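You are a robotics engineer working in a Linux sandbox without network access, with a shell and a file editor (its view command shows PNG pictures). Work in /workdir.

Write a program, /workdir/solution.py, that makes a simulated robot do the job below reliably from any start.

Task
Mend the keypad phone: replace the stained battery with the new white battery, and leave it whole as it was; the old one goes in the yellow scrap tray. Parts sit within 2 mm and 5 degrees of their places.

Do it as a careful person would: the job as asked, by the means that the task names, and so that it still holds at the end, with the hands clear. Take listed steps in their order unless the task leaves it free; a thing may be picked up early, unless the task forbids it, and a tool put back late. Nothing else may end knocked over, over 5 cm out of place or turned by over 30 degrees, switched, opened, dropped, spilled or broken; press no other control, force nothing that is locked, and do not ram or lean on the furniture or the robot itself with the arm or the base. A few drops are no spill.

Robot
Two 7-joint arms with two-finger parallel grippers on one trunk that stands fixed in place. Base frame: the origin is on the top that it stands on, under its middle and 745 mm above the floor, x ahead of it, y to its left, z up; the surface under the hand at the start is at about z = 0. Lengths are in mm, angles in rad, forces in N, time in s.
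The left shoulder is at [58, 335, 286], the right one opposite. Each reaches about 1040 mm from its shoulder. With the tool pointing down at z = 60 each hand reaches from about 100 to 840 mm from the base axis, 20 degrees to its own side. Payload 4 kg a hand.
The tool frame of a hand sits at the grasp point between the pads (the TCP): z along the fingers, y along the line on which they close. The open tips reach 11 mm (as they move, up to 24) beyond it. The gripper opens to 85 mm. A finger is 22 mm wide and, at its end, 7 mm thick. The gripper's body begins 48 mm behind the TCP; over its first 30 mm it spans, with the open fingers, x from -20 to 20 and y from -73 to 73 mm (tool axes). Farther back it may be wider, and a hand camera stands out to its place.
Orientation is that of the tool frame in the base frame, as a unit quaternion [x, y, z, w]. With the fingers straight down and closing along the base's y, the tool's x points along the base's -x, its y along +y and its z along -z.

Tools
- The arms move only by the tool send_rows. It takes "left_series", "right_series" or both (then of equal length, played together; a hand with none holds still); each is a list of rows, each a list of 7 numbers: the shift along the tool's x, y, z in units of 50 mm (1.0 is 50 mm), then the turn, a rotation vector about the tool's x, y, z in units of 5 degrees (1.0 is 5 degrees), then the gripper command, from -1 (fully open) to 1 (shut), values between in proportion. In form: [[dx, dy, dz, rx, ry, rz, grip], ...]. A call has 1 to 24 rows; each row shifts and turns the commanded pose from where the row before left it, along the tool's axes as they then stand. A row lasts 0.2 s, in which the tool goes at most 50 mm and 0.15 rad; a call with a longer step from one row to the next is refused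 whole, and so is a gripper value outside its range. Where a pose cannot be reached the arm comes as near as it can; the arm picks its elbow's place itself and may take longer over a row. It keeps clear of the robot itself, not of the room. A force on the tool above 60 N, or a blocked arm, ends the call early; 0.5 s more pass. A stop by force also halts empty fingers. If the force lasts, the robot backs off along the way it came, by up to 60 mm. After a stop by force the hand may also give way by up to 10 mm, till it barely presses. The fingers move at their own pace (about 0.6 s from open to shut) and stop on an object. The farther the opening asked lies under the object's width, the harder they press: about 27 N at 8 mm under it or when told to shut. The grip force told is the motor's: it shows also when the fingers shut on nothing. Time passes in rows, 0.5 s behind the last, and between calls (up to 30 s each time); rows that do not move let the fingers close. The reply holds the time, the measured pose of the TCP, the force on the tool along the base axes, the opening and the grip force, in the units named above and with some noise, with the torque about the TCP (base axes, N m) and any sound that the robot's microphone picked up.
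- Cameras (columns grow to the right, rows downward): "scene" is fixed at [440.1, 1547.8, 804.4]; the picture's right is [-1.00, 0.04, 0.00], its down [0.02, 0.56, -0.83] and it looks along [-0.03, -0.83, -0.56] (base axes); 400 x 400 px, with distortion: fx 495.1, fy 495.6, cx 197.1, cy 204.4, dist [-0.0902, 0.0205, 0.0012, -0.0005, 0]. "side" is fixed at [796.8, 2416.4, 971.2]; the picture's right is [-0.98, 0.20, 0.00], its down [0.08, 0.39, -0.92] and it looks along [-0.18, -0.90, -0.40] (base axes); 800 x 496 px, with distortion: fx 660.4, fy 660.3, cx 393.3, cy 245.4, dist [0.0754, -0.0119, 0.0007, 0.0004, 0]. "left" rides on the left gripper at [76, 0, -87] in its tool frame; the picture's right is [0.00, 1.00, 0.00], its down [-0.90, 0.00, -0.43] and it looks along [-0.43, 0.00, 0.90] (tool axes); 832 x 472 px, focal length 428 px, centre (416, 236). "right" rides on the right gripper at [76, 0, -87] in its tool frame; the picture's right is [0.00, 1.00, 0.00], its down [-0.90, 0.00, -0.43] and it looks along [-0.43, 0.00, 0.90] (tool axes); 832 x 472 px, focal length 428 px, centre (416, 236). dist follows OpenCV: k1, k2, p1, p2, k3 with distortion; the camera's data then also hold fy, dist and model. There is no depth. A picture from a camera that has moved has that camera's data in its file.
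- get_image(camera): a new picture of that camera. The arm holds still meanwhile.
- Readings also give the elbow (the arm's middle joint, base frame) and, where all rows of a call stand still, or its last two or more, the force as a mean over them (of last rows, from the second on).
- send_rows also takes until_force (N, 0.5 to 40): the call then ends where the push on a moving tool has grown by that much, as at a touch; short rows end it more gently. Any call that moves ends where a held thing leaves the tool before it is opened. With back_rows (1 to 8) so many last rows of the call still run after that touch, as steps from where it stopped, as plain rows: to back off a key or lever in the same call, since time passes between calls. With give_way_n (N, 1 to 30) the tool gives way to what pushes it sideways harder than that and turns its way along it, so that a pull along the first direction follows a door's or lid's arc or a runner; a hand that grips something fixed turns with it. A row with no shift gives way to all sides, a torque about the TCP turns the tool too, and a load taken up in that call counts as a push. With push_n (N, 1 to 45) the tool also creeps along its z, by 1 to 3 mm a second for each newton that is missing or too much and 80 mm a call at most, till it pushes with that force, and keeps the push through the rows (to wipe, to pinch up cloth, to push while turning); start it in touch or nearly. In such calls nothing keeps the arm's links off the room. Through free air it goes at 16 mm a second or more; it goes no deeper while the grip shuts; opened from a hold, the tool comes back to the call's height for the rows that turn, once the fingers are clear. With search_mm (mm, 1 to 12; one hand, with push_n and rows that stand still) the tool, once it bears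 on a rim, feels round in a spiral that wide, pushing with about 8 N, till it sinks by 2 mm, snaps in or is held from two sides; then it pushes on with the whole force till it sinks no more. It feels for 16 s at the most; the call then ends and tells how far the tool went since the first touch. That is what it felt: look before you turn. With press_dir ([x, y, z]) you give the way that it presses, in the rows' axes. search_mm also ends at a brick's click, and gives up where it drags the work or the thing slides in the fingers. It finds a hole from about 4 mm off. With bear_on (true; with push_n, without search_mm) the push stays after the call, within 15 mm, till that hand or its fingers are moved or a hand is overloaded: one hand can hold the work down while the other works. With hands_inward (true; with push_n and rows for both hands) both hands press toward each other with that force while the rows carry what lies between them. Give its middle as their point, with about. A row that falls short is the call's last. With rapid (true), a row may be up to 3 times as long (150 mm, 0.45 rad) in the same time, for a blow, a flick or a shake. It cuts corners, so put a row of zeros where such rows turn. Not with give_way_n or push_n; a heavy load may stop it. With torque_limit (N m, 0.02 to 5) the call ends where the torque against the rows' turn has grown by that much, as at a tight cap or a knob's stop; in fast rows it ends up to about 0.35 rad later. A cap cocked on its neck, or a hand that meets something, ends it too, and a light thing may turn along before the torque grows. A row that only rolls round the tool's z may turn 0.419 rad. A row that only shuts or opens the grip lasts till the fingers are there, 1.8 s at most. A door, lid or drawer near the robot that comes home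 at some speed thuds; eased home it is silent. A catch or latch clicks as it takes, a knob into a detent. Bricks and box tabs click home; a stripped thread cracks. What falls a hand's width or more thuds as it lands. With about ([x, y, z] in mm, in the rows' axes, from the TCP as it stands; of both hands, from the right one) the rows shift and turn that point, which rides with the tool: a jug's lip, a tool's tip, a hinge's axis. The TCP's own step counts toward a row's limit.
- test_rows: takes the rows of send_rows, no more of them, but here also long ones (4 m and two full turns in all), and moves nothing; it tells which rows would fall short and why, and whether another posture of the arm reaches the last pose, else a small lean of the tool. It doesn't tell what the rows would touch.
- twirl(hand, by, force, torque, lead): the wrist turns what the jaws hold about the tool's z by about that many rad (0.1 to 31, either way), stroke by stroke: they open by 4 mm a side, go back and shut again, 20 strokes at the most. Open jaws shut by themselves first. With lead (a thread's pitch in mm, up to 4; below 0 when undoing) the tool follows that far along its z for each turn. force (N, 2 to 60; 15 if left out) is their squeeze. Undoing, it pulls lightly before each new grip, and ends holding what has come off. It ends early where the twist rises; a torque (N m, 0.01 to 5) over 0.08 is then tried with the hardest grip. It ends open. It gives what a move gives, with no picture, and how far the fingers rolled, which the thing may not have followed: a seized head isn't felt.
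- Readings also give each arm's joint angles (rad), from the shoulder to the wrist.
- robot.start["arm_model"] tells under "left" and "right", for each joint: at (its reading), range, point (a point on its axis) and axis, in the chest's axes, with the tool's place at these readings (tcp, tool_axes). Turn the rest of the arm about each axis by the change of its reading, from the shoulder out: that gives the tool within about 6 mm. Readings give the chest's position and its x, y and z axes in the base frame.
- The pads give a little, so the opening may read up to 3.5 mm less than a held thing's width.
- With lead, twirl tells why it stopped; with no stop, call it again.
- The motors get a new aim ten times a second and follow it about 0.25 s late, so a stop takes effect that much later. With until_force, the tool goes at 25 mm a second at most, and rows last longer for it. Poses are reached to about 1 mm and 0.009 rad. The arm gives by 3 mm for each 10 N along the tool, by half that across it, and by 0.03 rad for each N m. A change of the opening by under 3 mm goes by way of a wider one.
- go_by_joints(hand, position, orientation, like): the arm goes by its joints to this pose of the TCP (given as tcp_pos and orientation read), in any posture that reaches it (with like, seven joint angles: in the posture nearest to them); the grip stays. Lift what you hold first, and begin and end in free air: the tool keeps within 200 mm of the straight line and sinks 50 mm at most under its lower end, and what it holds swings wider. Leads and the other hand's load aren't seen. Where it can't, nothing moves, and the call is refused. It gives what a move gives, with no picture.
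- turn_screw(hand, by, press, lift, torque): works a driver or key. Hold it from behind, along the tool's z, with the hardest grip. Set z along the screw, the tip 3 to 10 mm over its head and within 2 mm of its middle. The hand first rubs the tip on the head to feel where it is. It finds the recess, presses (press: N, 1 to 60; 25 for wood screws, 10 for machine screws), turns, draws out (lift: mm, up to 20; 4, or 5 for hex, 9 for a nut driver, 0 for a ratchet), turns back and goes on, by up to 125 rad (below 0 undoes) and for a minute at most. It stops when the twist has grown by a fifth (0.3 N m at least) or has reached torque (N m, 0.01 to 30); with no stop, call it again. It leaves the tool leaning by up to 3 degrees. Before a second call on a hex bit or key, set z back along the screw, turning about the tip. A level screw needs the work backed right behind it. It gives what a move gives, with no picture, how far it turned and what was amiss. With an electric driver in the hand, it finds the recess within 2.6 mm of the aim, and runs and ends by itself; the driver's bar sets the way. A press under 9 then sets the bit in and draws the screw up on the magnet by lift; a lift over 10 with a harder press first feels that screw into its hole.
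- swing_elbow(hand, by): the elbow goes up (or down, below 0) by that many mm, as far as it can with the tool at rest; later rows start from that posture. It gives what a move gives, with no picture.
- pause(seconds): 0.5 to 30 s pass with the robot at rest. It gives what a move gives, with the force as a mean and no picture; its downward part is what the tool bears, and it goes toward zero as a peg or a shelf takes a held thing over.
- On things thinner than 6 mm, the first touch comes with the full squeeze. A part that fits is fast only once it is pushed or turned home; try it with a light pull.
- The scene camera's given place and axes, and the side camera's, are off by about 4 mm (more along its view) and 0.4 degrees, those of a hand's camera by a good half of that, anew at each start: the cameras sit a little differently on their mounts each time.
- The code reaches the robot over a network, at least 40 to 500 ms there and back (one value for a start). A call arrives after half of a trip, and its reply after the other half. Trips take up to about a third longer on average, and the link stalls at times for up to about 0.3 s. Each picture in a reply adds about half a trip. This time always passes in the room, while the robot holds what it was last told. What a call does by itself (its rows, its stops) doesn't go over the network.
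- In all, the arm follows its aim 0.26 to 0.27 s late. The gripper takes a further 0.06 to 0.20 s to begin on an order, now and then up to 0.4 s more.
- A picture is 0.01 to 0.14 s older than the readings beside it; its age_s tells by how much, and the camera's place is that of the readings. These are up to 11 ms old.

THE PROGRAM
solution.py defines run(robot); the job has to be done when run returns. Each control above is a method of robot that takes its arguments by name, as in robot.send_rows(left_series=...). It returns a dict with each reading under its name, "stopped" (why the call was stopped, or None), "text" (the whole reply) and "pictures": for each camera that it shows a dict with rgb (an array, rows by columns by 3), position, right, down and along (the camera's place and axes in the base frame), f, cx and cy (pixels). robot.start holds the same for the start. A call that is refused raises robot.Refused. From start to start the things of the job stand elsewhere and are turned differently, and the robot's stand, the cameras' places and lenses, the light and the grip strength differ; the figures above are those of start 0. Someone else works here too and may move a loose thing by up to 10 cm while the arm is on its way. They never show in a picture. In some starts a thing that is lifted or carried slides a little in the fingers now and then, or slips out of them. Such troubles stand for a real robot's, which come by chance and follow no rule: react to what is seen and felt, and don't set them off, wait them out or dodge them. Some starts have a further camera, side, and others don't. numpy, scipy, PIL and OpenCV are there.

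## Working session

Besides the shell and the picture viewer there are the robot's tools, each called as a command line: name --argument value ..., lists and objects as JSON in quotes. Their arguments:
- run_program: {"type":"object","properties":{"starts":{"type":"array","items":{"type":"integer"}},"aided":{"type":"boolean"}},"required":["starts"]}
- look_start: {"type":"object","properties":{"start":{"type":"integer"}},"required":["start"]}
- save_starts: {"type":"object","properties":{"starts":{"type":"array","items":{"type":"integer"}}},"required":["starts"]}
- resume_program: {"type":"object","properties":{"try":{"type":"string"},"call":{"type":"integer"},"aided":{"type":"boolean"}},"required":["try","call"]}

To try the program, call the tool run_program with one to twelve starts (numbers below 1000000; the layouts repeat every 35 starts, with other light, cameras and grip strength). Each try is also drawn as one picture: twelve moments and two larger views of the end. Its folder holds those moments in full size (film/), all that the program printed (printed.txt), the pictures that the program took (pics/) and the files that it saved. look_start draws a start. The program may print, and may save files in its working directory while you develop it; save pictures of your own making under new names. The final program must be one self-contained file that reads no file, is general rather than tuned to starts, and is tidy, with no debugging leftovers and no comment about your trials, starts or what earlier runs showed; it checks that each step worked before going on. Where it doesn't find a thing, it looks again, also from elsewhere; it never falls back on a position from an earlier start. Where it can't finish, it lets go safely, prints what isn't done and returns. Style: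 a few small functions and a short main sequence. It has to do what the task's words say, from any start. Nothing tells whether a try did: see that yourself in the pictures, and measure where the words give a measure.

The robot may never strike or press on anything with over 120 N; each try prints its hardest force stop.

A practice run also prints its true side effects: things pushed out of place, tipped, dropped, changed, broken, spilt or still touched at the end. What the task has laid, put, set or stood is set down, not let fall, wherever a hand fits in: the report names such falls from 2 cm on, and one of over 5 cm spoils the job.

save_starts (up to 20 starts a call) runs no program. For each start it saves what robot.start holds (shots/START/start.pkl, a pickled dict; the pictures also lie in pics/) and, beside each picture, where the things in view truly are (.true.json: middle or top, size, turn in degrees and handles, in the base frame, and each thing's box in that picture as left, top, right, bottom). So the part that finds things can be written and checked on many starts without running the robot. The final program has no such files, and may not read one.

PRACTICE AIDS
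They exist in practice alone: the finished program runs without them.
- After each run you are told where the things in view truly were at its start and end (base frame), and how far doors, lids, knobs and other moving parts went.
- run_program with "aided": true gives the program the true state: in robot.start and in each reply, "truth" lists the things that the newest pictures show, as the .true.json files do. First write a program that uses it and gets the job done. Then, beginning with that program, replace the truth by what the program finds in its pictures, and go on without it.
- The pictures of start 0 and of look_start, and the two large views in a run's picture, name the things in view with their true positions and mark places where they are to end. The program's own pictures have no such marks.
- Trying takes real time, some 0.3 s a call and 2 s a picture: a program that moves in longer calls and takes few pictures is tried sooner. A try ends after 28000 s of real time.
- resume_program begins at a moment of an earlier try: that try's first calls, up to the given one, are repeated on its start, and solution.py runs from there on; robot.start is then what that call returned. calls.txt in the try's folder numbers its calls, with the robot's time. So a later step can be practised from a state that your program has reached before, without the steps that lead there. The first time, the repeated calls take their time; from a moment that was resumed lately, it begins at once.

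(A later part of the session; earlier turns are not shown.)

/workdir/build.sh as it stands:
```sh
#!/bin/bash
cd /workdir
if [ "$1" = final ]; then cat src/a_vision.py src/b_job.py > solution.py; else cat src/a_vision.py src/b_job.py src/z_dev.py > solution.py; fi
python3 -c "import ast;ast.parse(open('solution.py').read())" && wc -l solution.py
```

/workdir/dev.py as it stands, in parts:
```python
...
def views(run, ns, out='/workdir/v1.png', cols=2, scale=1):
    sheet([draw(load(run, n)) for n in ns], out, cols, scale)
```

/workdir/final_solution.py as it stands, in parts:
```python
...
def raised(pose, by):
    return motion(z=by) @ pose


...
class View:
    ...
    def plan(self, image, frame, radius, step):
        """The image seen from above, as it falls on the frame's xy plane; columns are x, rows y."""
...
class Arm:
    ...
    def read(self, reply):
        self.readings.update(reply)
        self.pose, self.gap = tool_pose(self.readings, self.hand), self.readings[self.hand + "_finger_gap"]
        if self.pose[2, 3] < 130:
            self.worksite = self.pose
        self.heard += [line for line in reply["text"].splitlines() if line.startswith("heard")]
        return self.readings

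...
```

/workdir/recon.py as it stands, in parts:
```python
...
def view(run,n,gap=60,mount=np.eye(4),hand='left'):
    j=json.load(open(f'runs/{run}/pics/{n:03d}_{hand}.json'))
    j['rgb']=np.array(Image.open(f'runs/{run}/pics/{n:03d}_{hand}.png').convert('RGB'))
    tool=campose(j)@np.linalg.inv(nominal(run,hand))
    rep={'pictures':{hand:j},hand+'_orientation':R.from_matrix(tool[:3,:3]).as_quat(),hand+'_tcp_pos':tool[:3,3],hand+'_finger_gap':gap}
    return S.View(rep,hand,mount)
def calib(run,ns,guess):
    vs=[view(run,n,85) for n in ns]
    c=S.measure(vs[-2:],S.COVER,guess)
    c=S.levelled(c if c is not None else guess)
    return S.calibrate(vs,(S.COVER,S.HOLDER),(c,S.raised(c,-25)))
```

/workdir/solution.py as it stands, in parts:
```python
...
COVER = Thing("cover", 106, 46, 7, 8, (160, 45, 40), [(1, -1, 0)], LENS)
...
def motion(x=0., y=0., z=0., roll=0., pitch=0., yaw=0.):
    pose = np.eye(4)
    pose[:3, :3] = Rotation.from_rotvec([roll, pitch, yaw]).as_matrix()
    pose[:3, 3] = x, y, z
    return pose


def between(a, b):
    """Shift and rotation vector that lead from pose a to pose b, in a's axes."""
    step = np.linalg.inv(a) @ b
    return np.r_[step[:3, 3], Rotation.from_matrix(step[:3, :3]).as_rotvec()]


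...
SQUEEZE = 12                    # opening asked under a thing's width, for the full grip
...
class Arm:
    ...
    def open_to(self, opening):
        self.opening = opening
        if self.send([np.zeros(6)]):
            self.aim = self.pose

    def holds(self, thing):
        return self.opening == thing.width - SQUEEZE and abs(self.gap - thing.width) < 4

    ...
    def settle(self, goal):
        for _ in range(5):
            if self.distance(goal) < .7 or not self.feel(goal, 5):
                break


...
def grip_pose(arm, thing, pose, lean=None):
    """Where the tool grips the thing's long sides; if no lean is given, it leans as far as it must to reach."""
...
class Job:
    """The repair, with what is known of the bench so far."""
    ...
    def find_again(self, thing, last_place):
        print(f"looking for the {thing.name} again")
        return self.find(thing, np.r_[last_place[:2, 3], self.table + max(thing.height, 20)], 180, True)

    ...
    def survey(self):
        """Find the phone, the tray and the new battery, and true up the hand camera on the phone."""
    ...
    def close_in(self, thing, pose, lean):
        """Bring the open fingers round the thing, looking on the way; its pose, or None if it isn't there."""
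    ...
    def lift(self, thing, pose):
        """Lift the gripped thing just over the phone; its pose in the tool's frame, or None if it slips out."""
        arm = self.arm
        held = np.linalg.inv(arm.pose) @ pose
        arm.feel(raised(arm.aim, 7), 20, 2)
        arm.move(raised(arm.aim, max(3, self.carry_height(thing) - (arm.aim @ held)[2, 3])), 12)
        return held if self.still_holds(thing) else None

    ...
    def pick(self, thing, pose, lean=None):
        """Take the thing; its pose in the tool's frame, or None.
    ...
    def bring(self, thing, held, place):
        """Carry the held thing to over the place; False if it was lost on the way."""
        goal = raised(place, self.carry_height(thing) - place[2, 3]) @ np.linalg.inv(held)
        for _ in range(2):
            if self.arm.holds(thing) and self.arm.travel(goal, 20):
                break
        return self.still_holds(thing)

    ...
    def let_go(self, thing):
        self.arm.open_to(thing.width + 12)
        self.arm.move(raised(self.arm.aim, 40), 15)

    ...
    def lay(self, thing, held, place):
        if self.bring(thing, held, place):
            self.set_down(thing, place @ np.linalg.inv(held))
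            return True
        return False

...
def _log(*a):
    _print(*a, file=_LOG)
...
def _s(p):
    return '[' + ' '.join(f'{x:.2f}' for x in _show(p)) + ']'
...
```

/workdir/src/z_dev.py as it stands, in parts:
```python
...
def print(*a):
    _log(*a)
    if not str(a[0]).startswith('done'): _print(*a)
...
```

```bash
cd /workdir && for s in 91 97 2 3; do echo == $s; grep -E "FORCE|TRIAL" runs/037_start$s/log.txt | cut -c1-170; done; tail -n 60 runs/037_start97/log.txt | cut -c1-170 | grep -v "^  [0-9]* t"
```

```text
== 91
     FORCE [ 0.56 -0.71  4.8 ] [0.41 68.39 -1.18 -179.98 -0.25 -2.81]
     FORCE [ 0.7  -1.13  6.  ] [-0.46 80.15 -6.58 -179.93 -0.15 -2.81]
     FORCE [-0.15 -3.11  7.1 ] [-2.23 91.64 -14.58 179.96 -0.11 -2.81]
TRIAL 1 (0, 8, 1.2, 0, 0) [-0.23 57.57 3.70 -23.48 -1.57 -2.90] [0.29 58.27 3.56 -24.01 -1.02 -1.70]
     FORCE [-0.28  0.    7.6 ] [0.98 68.72 -2.92 156.18 -0.88 -1.87]
     FORCE [0.  0.  8.3] [1.43 79.47 -8.02 156.19 -0.86 -1.76]
     FORCE [-0.29 -3.25 10.1 ] [1.97 86.46 -12.59 155.98 -0.77 -1.78]
TRIAL 3 (1, 8, 1.2, 0, 0) [0.29 58.27 3.56 -24.01 -1.02 -1.70] [1.66 60.42 2.54 -23.36 0.02 -0.01]
     FORCE [ 0.7  -1.27  3.5 ] [0.84 74.74 0.02 -179.74 -0.02 -89.88]
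     FORCE [ 0.28 -1.13  3.5 ] [1.44 86.30 -5.08 -179.89 0.04 -89.88]
     FORCE [0.5  0.49 0.7 ] [0.52 98.57 -14.48 -179.94 0.15 -89.88]
== 97
     FORCE [ 0.29 -1.13  2.2 ] [5.22 38.28 15.42 -179.96 0.11 -0.43]
     FORCE [-1.2   0.07  0.8 ] [5.23 51.14 5.82 -179.81 0.17 -0.43]
     FORCE [-0.5   0.49  0.8 ] [5.06 62.46 -4.18 -179.81 0.17 -0.43]
TRIAL 5 (0, 6, 1.5, 12, 0) [5.64 15.51 27.74 -14.12 3.63 -0.29] [4.30 30.51 18.98 -32.38 0.26 -4.52]
     FORCE [-0.    0.57  0.3 ] [4.21 42.93 14.42 179.85 -0.07 -4.71]
     FORCE [-0.14 -0.28  0.3 ] [4.32 55.10 7.82 179.85 -0.07 -4.71]
     FORCE [-0.78 -0.21  1.1 ] [4.50 66.48 -0.28 179.85 -0.07 -4.71]
TRIAL 0 (0, 4, 2.5, 0, 0) [4.30 30.51 18.98 -32.38 0.26 -4.52] [1.34 53.93 3.98 -28.90 -0.20 0.03]
     FORCE [ 0.71 -0.42  3.9 ] [1.48 65.25 3.72 -179.91 -0.21 -90.02]
     FORCE [-0.35 -0.35  3.5 ] [1.00 77.03 -2.38 -179.96 -0.11 -90.02]
     FORCE [ 0.   -0.57  0.9 ] [0.86 89.38 -9.28 179.94 -0.15 -90.02]
TRIAL 4 (0, 6, 1.5, 0, 1.5707963267948966) [1.34 53.93 3.98 -28.90 -0.20 0.03] [1.44 56.01 3.55 -26.80 0.11 0.04]
     FORCE [0.21 0.07 4.1 ] [3.65 67.14 -0.28 179.91 -0.21 0.19]
     FORCE [-0.07 -0.07  5.4 ] [3.26 79.23 -5.68 179.91 -0.21 0.19]
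     FORCE [-2.04 -2.2   8.4 ] [2.56 90.25 -13.78 179.89 0.04 0.19]
TRIAL 1 (0, 8, 1.2, 0, 0) [1.44 56.01 3.55 -26.80 0.11 0.04] [1.44 57.18 3.32 -25.81 0.20 -0.02]
     FORCE [ 0.64 -0.49  6.9 ] [2.58 67.86 -2.29 154.31 -0.20 -0.19]
     FORCE [-0.78  0.21  7.6 ] [2.76 78.96 -7.19 154.31 -0.20 -0.19]
     FORCE [-0.41 -3.82 10.  ] [2.07 84.32 -12.05 154.10 -0.11 -0.21]
TRIAL 3 (1, 8, 1.2, 0, 0) [1.44 57.18 3.32 -25.81 0.20 -0.02] [1.35 56.97 3.30 -26.09 0.14 -0.02]
     FORCE [-0.85 -0.29  0.8 ] [0.64 70.58 -3.51 153.86 0.25 -0.14]
     FORCE [ 0.78 -0.35  1.  ] [0.91 81.04 -8.21 153.85 0.29 0.00]
     FORCE [-0.07 -1.63  3.8 ] [0.96 88.70 -11.98 153.71 0.17 -0.23]
TRIAL 2 (1, 4, 2.5, 0, 0) [1.35 56.97 3.30 -26.09 0.14 -0.02] [1.42 58.03 3.09 -25.03 -0.08 -0.01]
     FORCE [-0.78 -0.21  1.9 ] [1.16 60.60 3.12 -179.49 0.04 0.08]
     FORCE [ 1.2  -0.77  2.5 ] [1.55 73.05 -2.18 -179.49 0.04 0.08]
     FORCE [-0.14  0.57  3.8 ] [1.33 85.23 -7.28 -179.45 0.14 0.19]
TRIAL 6 (0, 6, 1.5, -12, 0) [1.42 58.03 3.09 -25.03 -0.08 -0.01] [1.58 58.46 2.52 -24.58 0.31 0.02]
     FORCE [-0.35 -2.62  4.5 ] [-23.74 85.33 -6.48 179.96 -0.11 0.80]
     FORCE [-0.07 -1.77  6.5 ] [-24.16 97.91 -6.38 -179.89 -0.04 0.80]
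     FORCE [ 0.22 -2.62  5.9 ] [-24.97 109.86 -6.38 -179.89 -0.04 0.80]
TRIAL 5 (0, 6, 1.5, 12, 0) [-23.31 62.32 1.49 -21.46 0.54 0.87] [25.04 115.70 -6.60 0.00 0.00 1.97]
== 2
     FORCE [ 0.28 -1.42  5.2 ] [13.20 75.07 -2.29 -179.96 0.11 -2.78]
     FORCE [1.49 0.77 5.1 ] [12.57 88.02 -7.19 179.89 0.04 -2.78]
     FORCE [-0.79 -3.46  5.7 ] [11.11 97.95 -13.99 179.79 0.08 -2.93]
TRIAL 1 (0, 8, 1.2, 0, 0) [14.34 63.73 1.25 -19.39 -0.47 -2.76] [14.51 64.04 1.37 -20.47 -0.73 -2.00]
     FORCE [-0.   -0.85  3.2 ] [16.59 78.75 -0.69 -179.99 0.26 -92.01]
     FORCE [ 0.14 -0.71  1.9 ] [15.45 91.22 -5.29 179.86 0.32 -91.90]
     FORCE [ 0.42  0.14 -0.2 ] [15.74 103.51 -14.09 179.76 0.27 -91.90]
== 3
     FORCE [0.85 0.14 2.6 ] [-8.25 69.23 -2.06 156.95 -0.21 -0.51]
     FORCE [-0.14 -0.14  3.8 ] [-8.26 79.20 -6.26 156.94 -0.23 -0.61]
     FORCE [-0.71  0.01 -0.6 ] [-8.10 90.16 -10.86 156.95 -0.21 -0.51]
TRIAL 2 (1, 4, 2.5, 0, 0) [-8.71 59.90 2.68 -23.14 -0.35 -0.52] [-8.25 60.67 3.34 -22.81 -0.40 -0.12]
     FORCE [-0.14 -0.42  3.5 ] [-7.79 71.98 1.91 -179.81 -0.17 -90.33]
     FORCE [-0.71 -0.28  4.  ] [-8.06 84.36 -3.59 -179.81 -0.17 -90.33]
     FORCE [-0.   -0.57  0.4 ] [-8.98 96.29 -9.19 -179.85 -0.06 -90.18]
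     FIT holder [189, 191] free4 match 0.51 [501.74 477.22 6.33 0.00 0.00 36.35] TRUE [463.0, 520.0, 15.0] -135.0 0
     FIT holder [189, 191] free6 match 0.53 [502.07 476.63 5.77 1.28 -0.39 36.45] TRUE [463.0, 520.0, 15.0] -135.0 0
     FIT holder [189, 191] free6 match 0.51 [501.67 477.16 6.93 0.80 -0.24 36.40] TRUE [463.0, 520.0, 15.0] -135.0 0
     FIT holder [189, 191] free4 match 0.44 [499.32 475.89 21.81 0.00 0.00 36.28] TRUE [463.0, 520.0, 15.0] -135.0 0
     FIT holder [189, 191] free4 match 0.51 [501.72 477.21 6.33 0.00 0.00 36.35] TRUE [463.0, 520.0, 15.0] -135.0 0
     FIT holder [189, 191] free6 match 0.47 [499.74 478.75 17.18 -18.40 -2.30 37.40] TRUE [463.0, 520.0, 15.0] -135.0 0
     FIT holder [189, 191] free6 match 0.51 [501.69 477.18 6.83 0.68 -0.25 36.41] TRUE [463.0, 520.0, 15.0] -135.0 0
     FIT holder [189, 191] free4 match 0.32 [451.40 585.46 3.54 0.00 0.00 138.72] TRUE [463.0, 520.0, 15.0] -135.0 0
     FIT holder [189, 191] free4 match 0.32 [451.37 585.14 4.08 0.00 0.00 138.59] TRUE [463.0, 520.0, 15.0] -135.0 0
     FIT holder [189, 191] free4 match 0.32 [451.41 585.32 3.81 0.00 0.00 138.69] TRUE [463.0, 520.0, 15.0] -135.0 0
     FIT holder [189, 191] free6 match 0.35 [451.78 585.12 4.12 2.04 -1.02 138.77] TRUE [463.0, 520.0, 15.0] -135.0 0
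     FIT holder [189, 191] free6 match 0.29 [455.15 586.75 -3.23 9.29 -9.56 140.85] TRUE [463.0, 520.0, 15.0] -135.0 0
     FIT holder [189, 191] free4 match 0.22 [450.11 587.45 -0.14 0.00 0.00 138.67] TRUE [463.0, 520.0, 15.0] -135.0 0
     FIT holder [189, 191] free4 match 0.32 [451.40 585.46 3.54 0.00 0.00 138.72] TRUE [463.0, 520.0, 15.0] -135.0 0
     FIT holder [189, 191] free6 match 0.33 [453.41 587.46 -4.13 7.26 -7.36 139.93] TRUE [463.0, 520.0, 15.0] -135.0 0
     FIT holder [189, 191] free6 match 0.31 [454.85 586.46 -2.59 8.13 -8.82 140.75] TRUE [463.0, 520.0, 15.0] -135.0 0
     FIT holder [187, 189, 191] free4 match 0.21 [516.22 524.77 -6.41 0.00 0.00 135.13] TRUE [463.0, 520.0, 15.0] -135.0 0
     FIT holder [187, 189, 191] free4 match 0.23 [516.34 524.44 -5.44 0.00 0.00 134.82] TRUE [463.0, 520.0, 15.0] -135.0 0
     FIT holder [187, 189, 191] free4 match 0.22 [516.27 524.77 -6.36 0.00 0.00 135.18] TRUE [463.0, 520.0, 15.0] -135.0 0
     FIT holder [187, 189, 191] free6 match 0.31 [520.41 519.97 -0.11 1.55 -13.66 135.37] TRUE [463.0, 520.0, 15.0] -135.0 0
     FIT holder [187, 189, 191] free6 match 0.26 [519.61 522.04 -10.46 -24.65 -9.38 136.68] TRUE [463.0, 520.0, 15.0] -135.0 0
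     FIT holder [187, 189, 191] free4 match 0.17 [516.47 523.95 -4.19 0.00 0.00 132.71] TRUE [463.0, 520.0, 15.0] -135.0 0
     FIT holder [187, 189, 191] free4 match 0.21 [516.22 524.77 -6.41 0.00 0.00 135.13] TRUE [463.0, 520.0, 15.0] -135.0 0
     FIT holder [187, 189, 191] free6 match 0.26 [519.53 520.31 -1.34 -1.56 -10.71 134.86] TRUE [463.0, 520.0, 15.0] -135.0 0
     FIT holder [187, 189, 191] free6 match 0.24 [519.00 519.13 -1.86 -12.66 -14.42 134.97] TRUE [463.0, 520.0, 15.0] -135.0 0
  193 LOOK find<find_holder 
     FIT holder [189, 191] free4 match 0.32 [577.02 400.73 38.66 0.00 0.00 36.59] TRUE [463.0, 520.0, 15.0] -135.0 0
     FIT holder [189, 191] free4 match 0.24 [576.18 400.34 40.86 0.00 0.00 36.41] TRUE [463.0, 520.0, 15.0] -135.0 0
     FIT holder [189, 191] free4 match 0.33 [576.64 400.98 43.02 0.00 0.00 36.26] TRUE [463.0, 520.0, 15.0] -135.0 0
     FIT holder [189, 191] free6 match 0.29 [576.19 399.61 40.27 4.75 0.37 36.88] TRUE [463.0, 520.0, 15.0] -135.0 0
     FIT holder [189, 191] free6 match 0.33 [576.70 400.79 42.64 0.67 2.24 36.30] TRUE [463.0, 520.0, 15.0] -135.0 0
     FIT holder [189, 191] free4 match 0.05 [582.63 395.03 17.99 0.00 0.00 37.34] TRUE [463.0, 520.0, 15.0] -135.0 0
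     FIT holder [189, 191] free4 match 0.32 [577.02 400.73 38.66 0.00 0.00 36.59] TRUE [463.0, 520.0, 15.0] -135.0 0
     FIT holder [189, 191] free6 match 0.19 [582.98 394.40 21.94 11.48 -0.95 38.13] TRUE [463.0, 520.0, 15.0] -135.0 0
     FIT holder [189, 191] free6 match 0.22 [579.60 401.83 36.64 6.25 11.08 35.72] TRUE [463.0, 520.0, 15.0] -135.0 0
     FIT holder [189, 191] free4 match 0.15 [518.74 526.42 -5.06 0.00 0.00 135.21] TRUE [463.0, 520.0, 15.0] -135.0 0
     FIT holder [189, 191] free4 match 0.17 [518.75 526.61 -5.52 0.00 0.00 135.21] TRUE [463.0, 520.0, 15.0] -135.0 0
     FIT holder [189, 191] free4 match 0.19 [518.64 526.43 -5.30 0.00 0.00 135.01] TRUE [463.0, 520.0, 15.0] -135.0 0
     FIT holder [189, 191] free6 match 0.29 [519.81 520.77 -1.43 -2.39 -10.23 135.30] TRUE [463.0, 520.0, 15.0] -135.0 0
     FIT holder [189, 191] free6 match 0.31 [521.81 522.58 -9.58 -18.27 -8.84 137.69] TRUE [463.0, 520.0, 15.0] -135.0 0
     FIT holder [189, 191] free4 match 0.12 [518.50 525.83 -4.18 0.00 0.00 134.75] TRUE [463.0, 520.0, 15.0] -135.0 0
     FIT holder [189, 191] free4 match 0.15 [518.74 526.42 -5.06 0.00 0.00 135.21] TRUE [463.0, 520.0, 15.0] -135.0 0
     FIT holder [189, 191] free6 match 0.31 [519.43 520.69 -1.79 -2.98 -9.75 134.85] TRUE [463.0, 520.0, 15.0] -135.0 0
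     FIT holder [189, 191] free6 match 0.32 [520.54 519.82 0.60 -1.94 -12.50 135.52] TRUE [463.0, 520.0, 15.0] -135.0 0
     FIT holder [189, 191] free4 match 0.05 [599.40 394.55 -21.73 0.00 0.00 36.73] TRUE [463.0, 520.0, 15.0] -135.0 0
     FIT holder [189, 191] free4 match 0.08 [599.60 394.97 -21.36 0.00 0.00 36.64] TRUE [463.0, 520.0, 15.0] -135.0 0
     FIT holder [189, 191] free4 match 0.06 [599.61 394.82 -21.53 0.00 0.00 36.64] TRUE [463.0, 520.0, 15.0] -135.0 0
     FIT holder [189, 191] free6 match 0.18 [600.66 392.30 -14.02 12.58 -0.48 37.04] TRUE [463.0, 520.0, 15.0] -135.0 0
     FIT holder [189, 191] free6 match 0.14 [588.42 404.84 -14.31 -32.31 -4.84 39.87] TRUE [463.0, 520.0, 15.0] -135.0 0
     FIT holder [189, 191] free4 match 0.05 [595.89 397.50 -4.30 0.00 0.00 36.51] TRUE [463.0, 520.0, 15.0] -135.0 0
     FIT holder [189, 191] free4 match 0.05 [599.40 394.55 -21.73 0.00 0.00 36.73] TRUE [463.0, 520.0, 15.0] -135.0 0
     FIT holder [189, 191] free6 match 0.05 [594.03 400.50 -0.31 -14.37 -2.51 37.48] TRUE [463.0, 520.0, 15.0] -135.0 0
     FIT holder [189, 191] free6 match 0.10 [601.98 390.66 -13.05 16.47 0.54 36.26] TRUE [463.0, 520.0, 15.0] -135.0 0
  195 LOOK find<find_holder 
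  197 LOOK find<find_holder 
  199 LOOK find<find_holder 
```

```bash
cd /workdir && cat > src/y_lean.py <<'E'

# ---- practice harness: ways to grip a leaning cover
_rng = np.random.default_rng(int(_tm.time() * 1000) % 2**31)
def _state(job, guess):
    p = job.find_again(COVER, guess)
    return p, _s(np.linalg.inv(job.holder) @ p)
def _try(job, pose, kind):
    arm, thing = job.arm, COVER
    wide, narrow = kind
    arm.open_to(thing.width + wide)
    pose = job.close_in(thing, pose, None)
    if pose is None: return None, 'not there'
    grip = grip_pose(arm, thing, pose)
    def note():
        f = arm.pose[:3, :3].T @ arm.readings[arm.hand + '_contact_force']
        return f'off {between(grip, arm.pose)[:3].round(1)} f {f.round(0)} gap {arm.gap}'
    out = [note()]
    if narrow:
        arm.open_to(thing.width + narrow); arm.settle(grip); out.append(note())
    arm.open_to(thing.width - SQUEEZE); out.append(note())
    if arm.holds(thing):
        return job.lift(thing, pose), out
    arm.open_to(arm.gap + 4)
    return None, out
_KINDS = [(14, 0), (14, 3), (7, 0), (7, 3)]
def run(robot):
    job = Job(robot); job.survey(); arm = job.arm
    side = np.sign(between(job.holder, job.spot)[1])
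    held = job.pick(COVER, job.cover)
    for trial in range(9):
        if held is not None:
            place = job.holder @ motion(_rng.uniform(-42, -18), side * _rng.uniform(49, 60), yaw=_rng.normal(0, .03))
            if job.bring(COVER, held, place):
                job.let_go(COVER)
        pose, before = _state(job, arm.worksite)
        k = _rng.integers(len(_KINDS))
        held, out = _try(job, pose, _KINDS[k])
        _log('TRIAL', _KINDS[k], before, held is not None, out)
    if held is not None: job.lay(COVER, held, job.spot)
E
./build.sh && cat src/y_lean.py >> solution.py
```

```text
938 solution.py
```

run_program --starts '[91,97,2,3]' --aided true

```text
start 91: the program ran to its end; ended at 381 s after 264 calls; force stops 0; side effects: kp cover is still touched; picture: runs/038_start91/film.png
truly, at the start (base frame, mm): white battery middle [435.0, 680.0, 16.0], turned -174.0 degrees; keypad phone middle [463.0, 520.0, 30.0], turned -135.0 degrees; red battery cover middle [463.0, 520.0, 35.0], turned -135.0 degrees; yellow scrap tray top [325.0, 396.0, 4.0], turned -135.0 degrees; iron phone holder middle [463.0, 520.0, 15.0], turned -135.0 degrees; battery rest middle [435.0, 680.0, 7.0], turned -174.0 degrees; battery leaflet middle [642.0, 357.0, 133.0], turned -117.0 degrees; scrap tray middle [325.0, 396.0, 14.0], turned -135.0 degrees; small yellow plug middle [771.0, 769.0, 4.0], turned -135.0 degrees
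truly, at the end (base frame, mm): white battery middle [435.0, 680.0, 16.0], turned -174.0 degrees; keypad phone middle [463.0, 520.0, 30.0], turned -135.0 degrees; red battery cover middle [400.0, 530.0, 14.0], turned -141.0 degrees; stained battery middle [457.0, 513.0, 34.0], turned -135.0 degrees; iron phone holder middle [463.0, 520.0, 15.0], turned -135.0 degrees; battery rest middle [435.0, 680.0, 7.0], turned -174.0 degrees; scrap tray middle [325.0, 396.0, 14.0], turned -135.0 degrees; battery leaflet middle [642.0, 357.0, 133.0], turned -117.0 degrees; small yellow plug middle [771.0, 769.0, 4.0], turned -135.0 degrees
the cover slipped out of the fingers
looking for the cover again
looking for the cover again
looking for the cover again
looking for the cover again
looking for the cover again
looking for the cover again
looking for the cover again
looking for the cover again
looking for the cover again

start 97: the program ran to its end; ended at 523 s after 294 calls; force stops 1, the hardest at 60 N; side effects: none; picture: runs/038_start97/film.png
truly, at the start (base frame, mm): white battery middle [598.0, 628.0, 16.0], turned -148.0 degrees; keypad phone middle [463.0, 520.0, 30.0], turned -135.0 degrees; red battery cover middle [463.0, 520.0, 35.0], turned -135.0 degrees; yellow scrap tray top [325.0, 396.0, 4.0], turned -135.0 degrees; iron phone holder middle [463.0, 520.0, 15.0], turned -135.0 degrees; battery leaflet middle [693.0, 444.0, 133.0], turned -143.0 degrees; scrap tray middle [325.0, 396.0, 14.0], turned -135.0 degrees; battery rest middle [598.0, 628.0, 7.0], turned -148.0 degrees
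truly, at the end (base frame, mm): white battery middle [598.0, 628.0, 16.0], turned -148.0 degrees; keypad phone middle [464.0, 519.0, 30.0], turned -134.0 degrees; red battery cover middle [402.0, 531.0, 13.0], turned -132.0 degrees; stained battery middle [458.0, 513.0, 34.0], turned -134.0 degrees; yellow scrap tray top [325.0, 396.0, 4.0], turned -135.0 degrees; iron phone holder middle [464.0, 519.0, 15.0], turned -134.0 degrees; scrap tray middle [325.0, 396.0, 14.0], turned -135.0 degrees; battery rest middle [598.0, 628.0, 7.0], turned -148.0 degrees; battery leaflet middle [693.0, 444.0, 133.0], turned -143.0 degrees; small yellow plug middle [771.0, 769.0, 4.0], turned -135.0 degrees
looking for the cover again
looking for the cover again
looking for the cover again
looking for the cover again
looking for the cover again
looking for the cover again
looking for the cover again
looking for the cover again
looking for the cover again

start 2: the program ran to its end; ended at 414 s after 275 calls; force stops 0; side effects: kp cover is still touched; picture: runs/038_start2/film.png
truly, at the start (base frame, mm): white battery middle [637.0, 618.0, 16.0], turned -100.0 degrees; keypad phone middle [463.0, 520.0, 30.0], turned -135.0 degrees; red battery cover middle [463.0, 520.0, 35.0], turned -135.0 degrees; yellow scrap tray top [325.0, 396.0, 4.0], turned -135.0 degrees; iron phone holder middle [463.0, 520.0, 15.0], turned -135.0 degrees; scrap tray middle [325.0, 396.0, 14.0], turned -135.0 degrees; battery leaflet middle [686.0, 350.0, 133.0], turned -138.0 degrees; battery rest middle [637.0, 618.0, 7.0], turned -100.0 degrees
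truly, at the end (base frame, mm): white battery middle [637.0, 618.0, 16.0], turned -100.0 degrees; keypad phone middle [463.0, 520.0, 30.0], turned -135.0 degrees; red battery cover middle [400.0, 532.0, 12.0], turned -129.0 degrees; stained battery middle [457.0, 513.0, 34.0], turned -135.0 degrees; iron phone holder middle [463.0, 520.0, 15.0], turned -135.0 degrees; scrap tray middle [325.0, 396.0, 14.0], turned -135.0 degrees; battery rest middle [637.0, 618.0, 7.0], turned -100.0 degrees; battery leaflet middle [686.0, 350.0, 133.0], turned -138.0 degrees; small yellow plug middle [771.0, 769.0, 4.0], turned -135.0 degrees
the cover slipped out of the fingers
looking for the cover again
looking for the cover again
looking for the cover again
looking for the cover again
looking for the cover again
looking for the cover again
looking for the cover again
looking for the cover again
looking for the cover again

start 3: the program ran to its end; ended at 412 s after 294 calls; force stops 0; side effects: none; picture: runs/038_start3/film.png
truly, at the start (base frame, mm): white battery middle [443.0, 658.0, 16.0], turned -149.0 degrees; keypad phone middle [463.0, 520.0, 30.0], turned -135.0 degrees; red battery cover middle [463.0, 520.0, 35.0], turned -135.0 degrees; yellow scrap tray top [325.0, 396.0, 4.0], turned -135.0 degrees; iron phone holder middle [463.0, 520.0, 15.0], turned -135.0 degrees; scrap tray middle [325.0, 396.0, 14.0], turned -135.0 degrees; battery rest middle [443.0, 658.0, 7.0], turned -149.0 degrees; battery leaflet middle [709.0, 423.0, 133.0], turned -123.0 degrees
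truly, at the end (base frame, mm): white battery middle [443.0, 658.0, 16.0], turned -149.0 degrees; keypad phone middle [463.0, 520.0, 30.0], turned -135.0 degrees; red battery cover middle [324.0, 572.0, 4.0], turned -135.0 degrees; stained battery middle [457.0, 513.0, 34.0], turned -135.0 degrees; yellow scrap tray top [325.0, 396.0, 4.0], turned -135.0 degrees; iron phone holder middle [463.0, 520.0, 15.0], turned -135.0 degrees; battery rest middle [443.0, 658.0, 7.0], turned -149.0 degrees; scrap tray middle [325.0, 396.0, 14.0], turned -135.0 degrees; battery leaflet middle [709.0, 423.0, 133.0], turned -123.0 degrees
looking for the cover again
looking for the cover again
looking for the cover again
looking for the cover again
looking for the cover again
looking for the cover again
looking for the cover again
looking for the cover again
looking for the cover again
```

```bash
cd /workdir && cp final_solution.py /tmp/keep_final.py; for s in 91 97 2 3; do echo == $s; grep -E "TRIAL" runs/038_start$s/log.txt | sed 's/TRIAL//; s/off //g; s/  */ /g' | cut -c1-230; done
```

```text
== 91
 (7, 3) [-31.46 57.27 3.15 -23.88 -0.50 1.45] True ['[-0.4 -0.5 -3.4] f [ 1. -1. -0.] gap 53.1', '[-0.2 -0.5 -2.9] f [ 0. -2. -2.] gap 49.1', '[-0.2 -0.4 -3.4] f [ 1. -0. -2.] gap 46.1']
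 (7, 3) [-28.75 65.17 1.33 -19.13 1.07 3.25] True ['[-0.1 0.7 -0.1] f [-0. -0. -1.] gap 53.3', '[-0.1 0.7 0. ] f [-1. 0. -0.] gap 49.3', '[-0.1 0.7 0. ] f [-0. -1. -0.] gap 46.1']
 (14, 3) [-21.44 60.66 2.10 -22.91 0.12 0.16] True ['[ 0.3 0.6 -0.3] f [-0. -0. -0.] gap 60.1', '[ 0.2 0.6 -0.4] f [ 0. -0. -1.] gap 48.7', '[ 0.2 0.6 -0.4] f [-1. -1. -0.] gap 45.9']
 (14, 0) [-37.40 54.76 3.63 -18.44 -3.92 -7.84] False ['[-0.2 0.2 -6.5] f [-1. -1. -1.] gap 60.1', '[-0.2 0.8 -6.6] f [-0. 1. -2.] gap 34.4']
 (7, 3) [-37.42 54.69 4.05 -18.48 -4.09 -7.74] False ['[ 0.1 0.4 -6.3] f [-2. 0. -1.] gap 53.2', '[ 0. 0.3 -6.3] f [-0. 0. -2.] gap 49.5', '[-0.2 0.2 -7. ] f [-0. -1. -2.] gap 33.5']
 (7, 0) [-37.26 54.57 3.33 -18.74 -3.75 -7.56] False ['[-0.1 0.8 -6.6] f [-1. 0. -1.] gap 53.5', '[-0.2 0.7 -6.7] f [-1. -0. 0.] gap 33.5']
 (7, 0) [-37.25 54.04 3.83 -18.70 -3.96 -7.36] False ['[ 0.5 -0.3 -6.4] f [-1. -0. -0.] gap 53.1', '[ 0.4 -0.5 -6.8] f [-0. -1. -1.] gap 33.6']
 (7, 3) [-37.38 53.87 3.15 -18.75 -3.69 -7.01] False ['[-0.5 1. -7.3] f [-0. 0. -1.] gap 52.7', '[-0. 1. -7.7] f [ 0. -1. 0.] gap 49.0', '[ 0.4 0.7 -7.6] f [0. 0. 1.] gap 34.2']
 (14, 0) [-37.38 53.83 3.66 -18.69 -3.85 -6.96] False ['[-0.3 -0.1 -6.8] f [-1. -1. -2.] gap 59.5', '[-0.3 0. -6.9] f [-1. 2. -4.] gap 33.7']
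== 97
 (14, 0) [-33.76 64.47 1.00 -19.64 -0.02 1.64] True ['[-0.2 -0.3 0.6] f [ 1. -1. -0.] gap 60.3', '[-0.3 -0.3 0.5] f [ 0. 0. -0.] gap 45.9']
 (7, 3) [-16.02 65.95 1.24 -19.23 0.96 2.49] True ['[ 0. 0.3 -0.8] f [ 0. -1. -1.] gap 53.3', '[ 0.2 -0. 0.2] f [-0. 0. -0.] gap 49.0', '[ 0.2 -0.2 0.2] f [ 0. -1. 0.] gap 46.0']
 (14, 0) [-19.01 59.39 1.93 -23.81 0.16 0.11] True ['[ 0.5 -0. -0.6] f [ 1. -0. 1.] gap 60.0', '[ 0.5 -0. -0.6] f [-0. -0. 0.] gap 45.9']
 (7, 3) [-25.06 65.56 1.33 -19.00 -0.86 -1.96] True ['[ 0. -0.3 -0.3] f [-1. -0. -0.] gap 53.3', '[ 0. -0.4 -0.2] f [-1. -0. 0.] gap 49.3', '[ 0. -0.4 -0.2] f [-0. -1. -0.] gap 45.7']
 (14, 3) [-39.03 63.31 0.99 -18.58 0.40 6.90] True ['[-0.8 -0.2 0.4] f [-1. -1. -1.] gap 59.8', '[-0.5 0. 0.3] f [ 0. 1. -0.] gap 49.1', '[-0.5 -0. 0.2] f [ 0. 0. -0.] gap 46.2']
 (14, 0) [-24.78 66.38 0.69 -19.32 0.18 0.01] True ['[ 0.2 0.5 -0.4] f [ 1. -1. 0.] gap 60.2', '[-0.2 0.5 -0.2] f [-0. 0. 0.] gap 46.0']
 (14, 3) [-32.42 58.10 2.25 -23.34 -0.01 1.93] False ['[ 0.4 -0.1 -0.5] f [-0. 2. -9.] gap 61.4', '[ 0.3 3.5 -2.1] f [ 1. 21. -19.] gap 53.2', '[-1.1 -2.2 -5.6] f [-1. 0. -3.] gap 34.6']
 (7, 3) [-34.10 56.96 1.68 -23.12 0.22 3.29] False ['[ 0.3 0.4 -3.2] f [ 0. -0. 0.] gap 53.2', '[ 0.4 0.8 -4. ] f [-0. -1. -2.] gap 49.2', '[ 0.3 0.9 -5. ] f [-1. -0. -3.] gap 33.9']
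 (14, 0) [-34.78 53.68 2.64 -22.04 -1.02 3.47] False ['[-0.3 -0. -1.1] f [-1. 3. -8.] gap 61.7', '[ 0. -3.3 -4.6] f [ -3. -4. -17.] gap 35.4']
== 2
 (14, 0) [-38.60 54.11 7.58 -36.24 -0.54 19.41] False ['[-0.3 -0.6 -3.8] f [ 0. 1. -1.] gap 60.1', '[-0.5 -0.9 -4.2] f [-1. 1. -1.] gap 34.4']
 (14, 0) [-36.71 50.27 7.27 -36.91 1.66 19.75] True ['[ 0.7 0.1 -0.2] f [-1. 0. -4.] gap 61.2', '[ 0.2 -0.1 0.6] f [-2. 1. -4.] gap 46.0']
 (7, 3) [-27.54 67.91 1.59 -16.14 2.08 6.95] True ['[-0. 0. 0.] f [ 1. -1. 0.] gap 52.9', '[-0.3 0.6 0.1] f [ 0. -1. -1.] gap 49.2', '[-0.2 0.5 -0. ] f [-0. 0. -1.] gap 45.9']
 (14, 3) [-27.29 60.78 1.55 -22.46 0.25 0.35] True ['[-0.3 0.4 -0.7] f [-2. 1. -4.] gap 60.8', '[-0.1 3.5 -1.6] f [-1. -1. 0.] gap 49.1', '[-0.1 3.6 -1.8] f [ 0. 0. -1.] gap 46.0']
 (7, 0) [-27.26 62.79 1.19 -21.02 -0.11 -0.91] True ['[0.1 0.6 0.4] f [0. 1. 0.] gap 52.7', '[-0.6 -0.6 0.2] f [ 1. -1. 0.] gap 46.1']
 (7, 0) [-35.24 57.01 1.50 -21.95 0.17 5.48] False ['[ 0.6 -0.6 -4.3] f [ 0. -0. -1.] gap 53.5', '[ 0.4 -1.6 -4.9] f [-1. -2. -5.] gap 35.4']
 (14, 3) [-36.00 54.01 2.27 -21.25 -0.71 5.65] False ['[-0.6 0.5 -4.6] f [ 0. -1. -1.] gap 60.2', '[-1.2 5. -6.8] f [-0. 0. -2.] gap 49.7', '[-1. 6. -7.4] f [-0. 3. -5.] gap 34.5']
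 (7, 0) [-36.07 54.17 1.56 -20.96 -0.49 5.69] False ['[ 0.5 -0.5 -5.4] f [-2. 1. -2.] gap 54.4', '[ 0.5 -0.6 -5.9] f [-2. 2. -5.] gap 34.0']
 (7, 0) [-35.89 54.63 1.81 -20.49 -0.55 5.78] False ['[ 1. -0. -5.4] f [-1. -1. -2.] gap 52.9', '[ 0.9 -0. -5.7] f [-1. 0. -3.] gap 34.2']
== 3
 (7, 0) [-23.29 65.78 1.00 -18.61 1.06 2.51] True ['[-0.2 -0.1 0.5] f [ 0. -0. 0.] gap 53.5', '[-0.2 -0.1 0.6] f [-0. 0. 0.] gap 46.1']
 (7, 3) [-36.20 60.42 1.12 -19.79 -0.27 3.19] True ['[-0.3 -0.5 -0. ] f [ 1. -1. -1.] gap 53.1', '[ 0.4 -0.4 0.6] f [ 0. 0. -1.] gap 49.4', '[ 0.4 -0.2 0.2] f [ 0. 1. -1.] gap 46.0']
 (7, 3) [-18.13 60.80 1.50 -23.11 0.34 -0.07] True ['[ 0.3 0.3 -0.2] f [ 1. -1. -1.] gap 53.4', '[ 0.3 0.2 -0.3] f [ 0. -0. 0.] gap 49.2', '[ 0.3 0.2 -0.4] f [-0. 0. 0.] gap 46.2']
 (14, 0) [-35.46 64.70 0.54 -19.38 0.46 2.92] False ['[ 0. -0.2 0.7] f [ 0. 1. -2.] gap 60.8', '[-0.7 0.4 1.4] f [-1. 1. -2.] gap 33.8']
 (7, 3) [-64.61 121.32 -6.99 0.00 0.00 2.10] True ['[0.3 0.1 0.1] f [ 1. -1. -0.] gap 53.2', '[0.3 0.1 0.1] f [-0. 0. -0.] gap 49.2', '[0.3 0.1 0.1] f [-0. -0. -1.] gap 45.8']
 (14, 3) [-34.87 64.17 0.67 -19.44 0.59 3.09] True ['[ 0. -0.3 0.4] f [-1. -2. -1.] gap 60.1', '[0.1 0. 0.4] f [ 0. -1. 0.] gap 49.0', '[-0. -0. 0.3] f [-0. 0. 0.] gap 46.0']
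 (7, 3) [-15.34 65.35 0.79 -20.24 0.58 0.45] True ['[ 0. 0.1 -1. ] f [0. 0. 1.] gap 52.8', '[-0.1 -0.3 0. ] f [ 0. -0. 1.] gap 48.8', '[-0.3 1.1 -0.1] f [-0. -0. -0.] gap 45.9']
 (14, 0) [-17.80 62.15 1.39 -21.34 -0.22 -1.67] True ['[0.5 0.7 0.1] f [ 0. 0. -0.] gap 60.3', '[0.5 0.7 0.2] f [ 0. -0. -0.] gap 46.1']
 (7, 0) [-32.42 61.59 0.68 -21.98 0.64 1.71] True ['[-0.3 0.1 -0.1] f [ 0. -2. 0.] gap 53.1', '[-0.3 0.2 0.1] f [-1. 0. -1.] gap 46.1']
```

```bash
cd /workdir && cat dev.py; cat t_holder2.py | head -40; grep -l "FOUND tray" runs/*/log.txt; grep -c "" /dev/null; grep -l "find<find_holder" runs/*/log.txt | tr '\n' ' '
cat > t_clamp.py <<'E'
from recon import *
import cv2
run='036_start97'
m,(cov,hol)=calib(run,(15,20,24,29,34),S.motion(463,520,38,yaw=np.radians(45)))
out=[]
for n,z in ((141,14),(20,14),(24,14)):
    v=view(run,n,46,m)
    p=v.plan(v.rgb,S.raised(hol,z),100,.4).clip(0,255).astype(np.uint8)
    p=np.ascontiguousarray(p)
    for k in range(-100,101,10):
        c=int((k+100)/.4)
        cv2.line(p,(c,0),(c,500),(0,255,0) if k%50==0 else (0,90,0),1); cv2.line(p,(0,c),(500,c),(0,255,0) if k%50==0 else (0,90,0),1)
    out.append(p[100:400])
Image.fromarray(np.vstack(out)).resize((1000,1800)).save('v1.png')
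E
python3 t_clamp.py
```

```text
import glob, pickle, os, numpy as np, cv2
from PIL import Image
exec(open('/workdir/src/a_vision.py').read())
exec(open('/workdir/src/b_job.py').read())
np.set_printoptions(precision=2, suppress=True, linewidth=220)
def show(p):
    return None if p is None else np.r_[p[:3,3], np.degrees(Rotation.from_matrix(p[:3,:3]).as_euler('xyz'))]
def files(run):
    d = '/workdir/runs/' + run.rstrip('/')
    vs = sorted(glob.glob(d+'/v*.pkl'))
    ps = sorted(p for p in glob.glob(d+'/pics/*.png') if not os.path.basename(p).startswith('000'))
    return {int(os.path.basename(v)[1:-4]): (v, p) for v, p in zip(vs, ps)}
def load(run, n, mount=None):
    v, p = files(run)[n]
    m = pickle.load(open(v,'rb'))
    rgb = np.array(Image.open(p).convert('RGB'))
    view = View({**m['reply'], 'pictures': {m['hand']: {**m['pic'], 'rgb': rgb}}}, m['hand'], m['mount'] if mount is None else mount)
    view.raw, view.meta, view.n = rgb, m, n
    return view
def draw(view, items=(), scale=1):
    im = cv2.resize(view.raw, None, fx=scale, fy=scale, interpolation=cv2.INTER_CUBIC)
    for thing, pose in items:
        for u in view.project(carry(pose, outline(thing)[0])):
            cv2.circle(im, (int((u[0]+.5)*scale), int((u[1]+.5)*scale)), 1, (0,255,0), -1)
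    cv2.putText(im, str(view.n), (5,20), 0, .7, (255,255,0), 2)
    return im
def sheet(ims, out, cols=2, scale=1):
    ims = [cv2.resize(i, None, fx=scale, fy=scale, interpolation=cv2.INTER_AREA if scale<1 else cv2.INTER_CUBIC) for i in ims]
    h = max(i.shape[0] for i in ims); w = max(i.shape[1] for i in ims)
    M = np.zeros((h*((len(ims)+cols-1)//cols), w*cols, 3), np.uint8)
    for k,i in enumerate(ims): M[k//cols*h:k//cols*h+i.shape[0], k%cols*w:k%cols*w+i.shape[1]] = i
    Image.fromarray(M).save(out)
def views(run, ns, out='/workdir/v1.png', cols=2, scale=1):
    sheet([draw(load(run, n)) for n in ns], out, cols, scale)
from dev import *
import re, sys
from multiprocessing import Pool
def search2(views, thing, middle, radius, slack):
    step, tint = max(thing.width / 20, radius / 250), np.float32(thing.tints[-1])
    def rim(a): return np.tanh((a - cv2.GaussianBlur(a, (0, 0), 1.5)) / 3)
    template = rim(painted(thing, step, 3 * step)[2] @ tint)
    template = (template - template.mean()) / template.std() / template.size
    images, finds = [view.rgb @ tint - np.median(view.rgb @ tint) for view in views], []
    for yaw in np.radians(np.arange(0, 180, 6)):
        frame, scores = motion(*middle, yaw=yaw), []
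        for view, image in zip(views, images):
            score = cv2.filter2D(rim(view.plan(image, frame, radius, step)), -1, template, borderType=cv2.BORDER_CONSTANT)
            scores.append(.2 * score + .8 * cv2.dilate(score, np.ones((2 * round(slack / step) + 1,) * 2)))
        score = np.sort(scores, 0)[-2:].sum(0)
        for _ in range(2):
            _, peak, _, cell = cv2.minMaxLoc(score)
            finds.append((peak, frame @ motion(*np.multiply(cell, step) - radius)))
            cv2.circle(score, cell, round(thing.width / step), -2, cv2.FILLED)
    finds.sort(key=lambda find: -find[0])
    second = next(f for f in finds if np.linalg.norm((f[1] - finds[0][1])[:2, 3]) > .9 * thing.width)
    return finds[0], second
def one(d):
    run=d.split('/')[-1]; L=open(d+'/log.txt').read()
    c=re.findall(r"CAL \[(.*?)\] \['\[(.*?)\]', '\[(.*?)\]'\]", L)
    h=np.array(c[-1][2].split(),float); H=motion(*h[:3],yaw=np.radians(h[5]))
    out=[]
    sets=[[int(x) for x in re.findall(r'(\d+) LOOK find<survey',L)][:2],[int(x) for x in re.findall(r'(\d+) LOOK overview',L)][-2:],
          [int(x) for x in re.findall(r'(\d+) LOOK find<find_holder',L)][:2]]
    for ns in sets:
        if len(ns)<2: continue
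        vs=[load(run,n) for n in ns]
        a,b=search2(vs,HOLDER,h[:3]+[30,-40,0],180,4)
        def err(p): return None if p is None else (round(float(np.hypot(*(p[:2,3]-h[:2]))),1), round(float((show(p)[5]-h[5]+90)%180-90),1))
        out.append((len(showing(vs,HOLDER,H)), err(a[1]), round(a[0],2), round(b[0],2), err(confirm(vs,HOLDER,a[1]))))
    return run,out
if __name__=='__main__':
    with Pool(2) as P:
        for r in P.imap(one,sorted(glob.glob('/workdir/runs/024_*')+glob.glob('/workdir/runs/017_*'))): print(r,flush=True)
runs/021_start6/log.txt
0
runs/024_start12/log.txt runs/037_start97/log.txt 
```

View /workdir/v1.png

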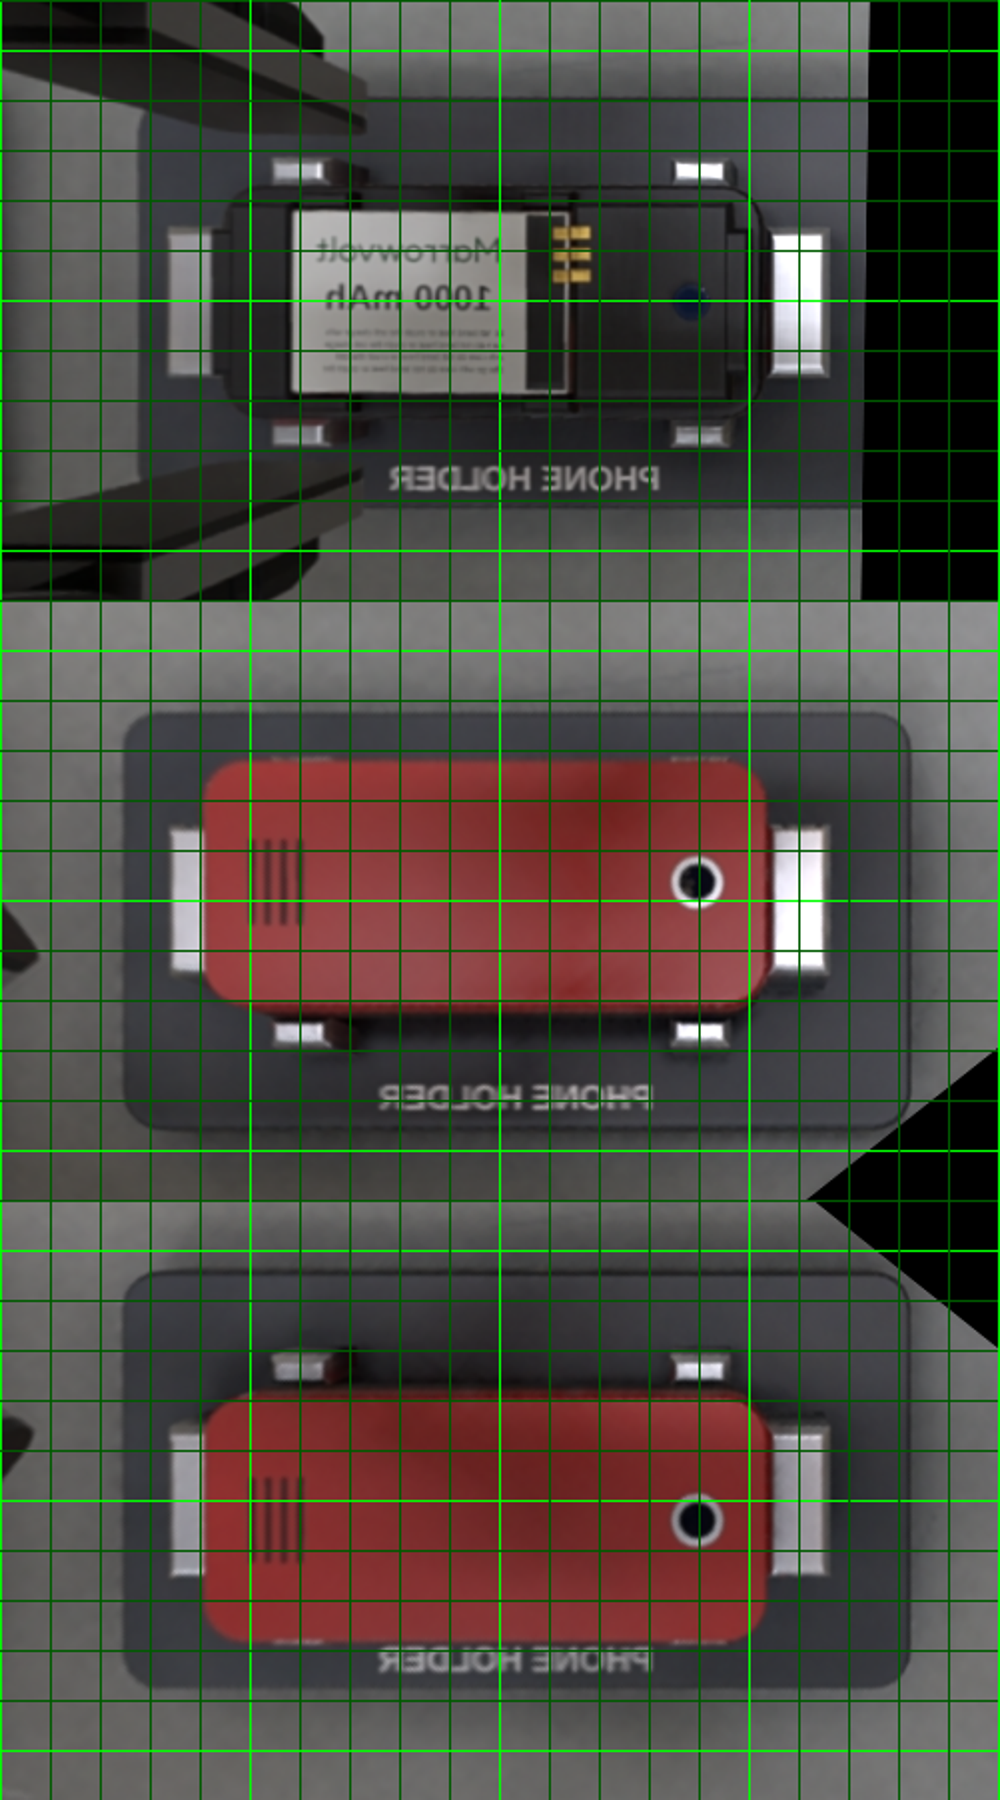

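```bash
cd /workdir && grep -B3 -A3 "FOUND tray" runs/021_start6/log.txt | cut -c1-160 | head -12; grep "LOOK find<find_holder" runs/037_start97/log.txt | tr '\n' ' '; python3 -c "
from dev import *
import re
ns=[int(x) for x in re.findall(r'(\d+) LOOK find<find_holder',open('runs/037_start97/log.txt').read())]
print(ns)
views('037_start97',ns[-8:],cols=3,scale=.55)
"
```

```text
     FIT tray [109, 111] free4 match 0.85 [502.00 -289.94 26.71 0.00 0.00 135.30] TRUE [502.0, -290.0, 14.0] 135.0 0
     FIT tray [109, 111] free6 match 0.85 [502.01 -289.97 26.70 -0.06 -0.12 135.29] TRUE [502.0, -290.0, 14.0] 135.0 0
     FIT tray [109, 111] free6 match 0.85 [502.01 -289.97 26.69 -0.06 -0.12 135.29] TRUE [502.0, -290.0, 14.0] 135.0 0
     FOUND tray [502.00 -289.94 26.71 0.00 0.00 135.30] TRUE [502.0, -290.0, 14.0] 135.0 0
  112 t205.8 travel<bring<over_tray<scrap_old n1 503.9 -289.8 169.7 -0.2 -0.2 51.6 f 2 gap 34.0 
  113 t207.6 travel<bring<over_tray<scrap_old n5 502.4 -291.4 70.4 -0.1 0.0 51.6 f 1 gap 34.0 
  114 LOOK over_tray<scrap_old 
  140 LOOK find<find_holder    142 LOOK find<find_holder    144 LOOK find<find_holder    146 LOOK find<find_holder    148 LOOK find<find_holder    150 LOOK find<find_holder    185 LOOK find<find_holder    187 LOOK find<find_holder    189 LOOK find<find_holder    191 LOOK find<find_holder    193 LOOK find<find_holder    195 LOOK find<find_holder    197 LOOK find<find_holder    199 LOOK find<find_holder  [140, 142, 144, 146, 148, 150, 185, 187, 189, 191, 193, 195, 197, 199]
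```

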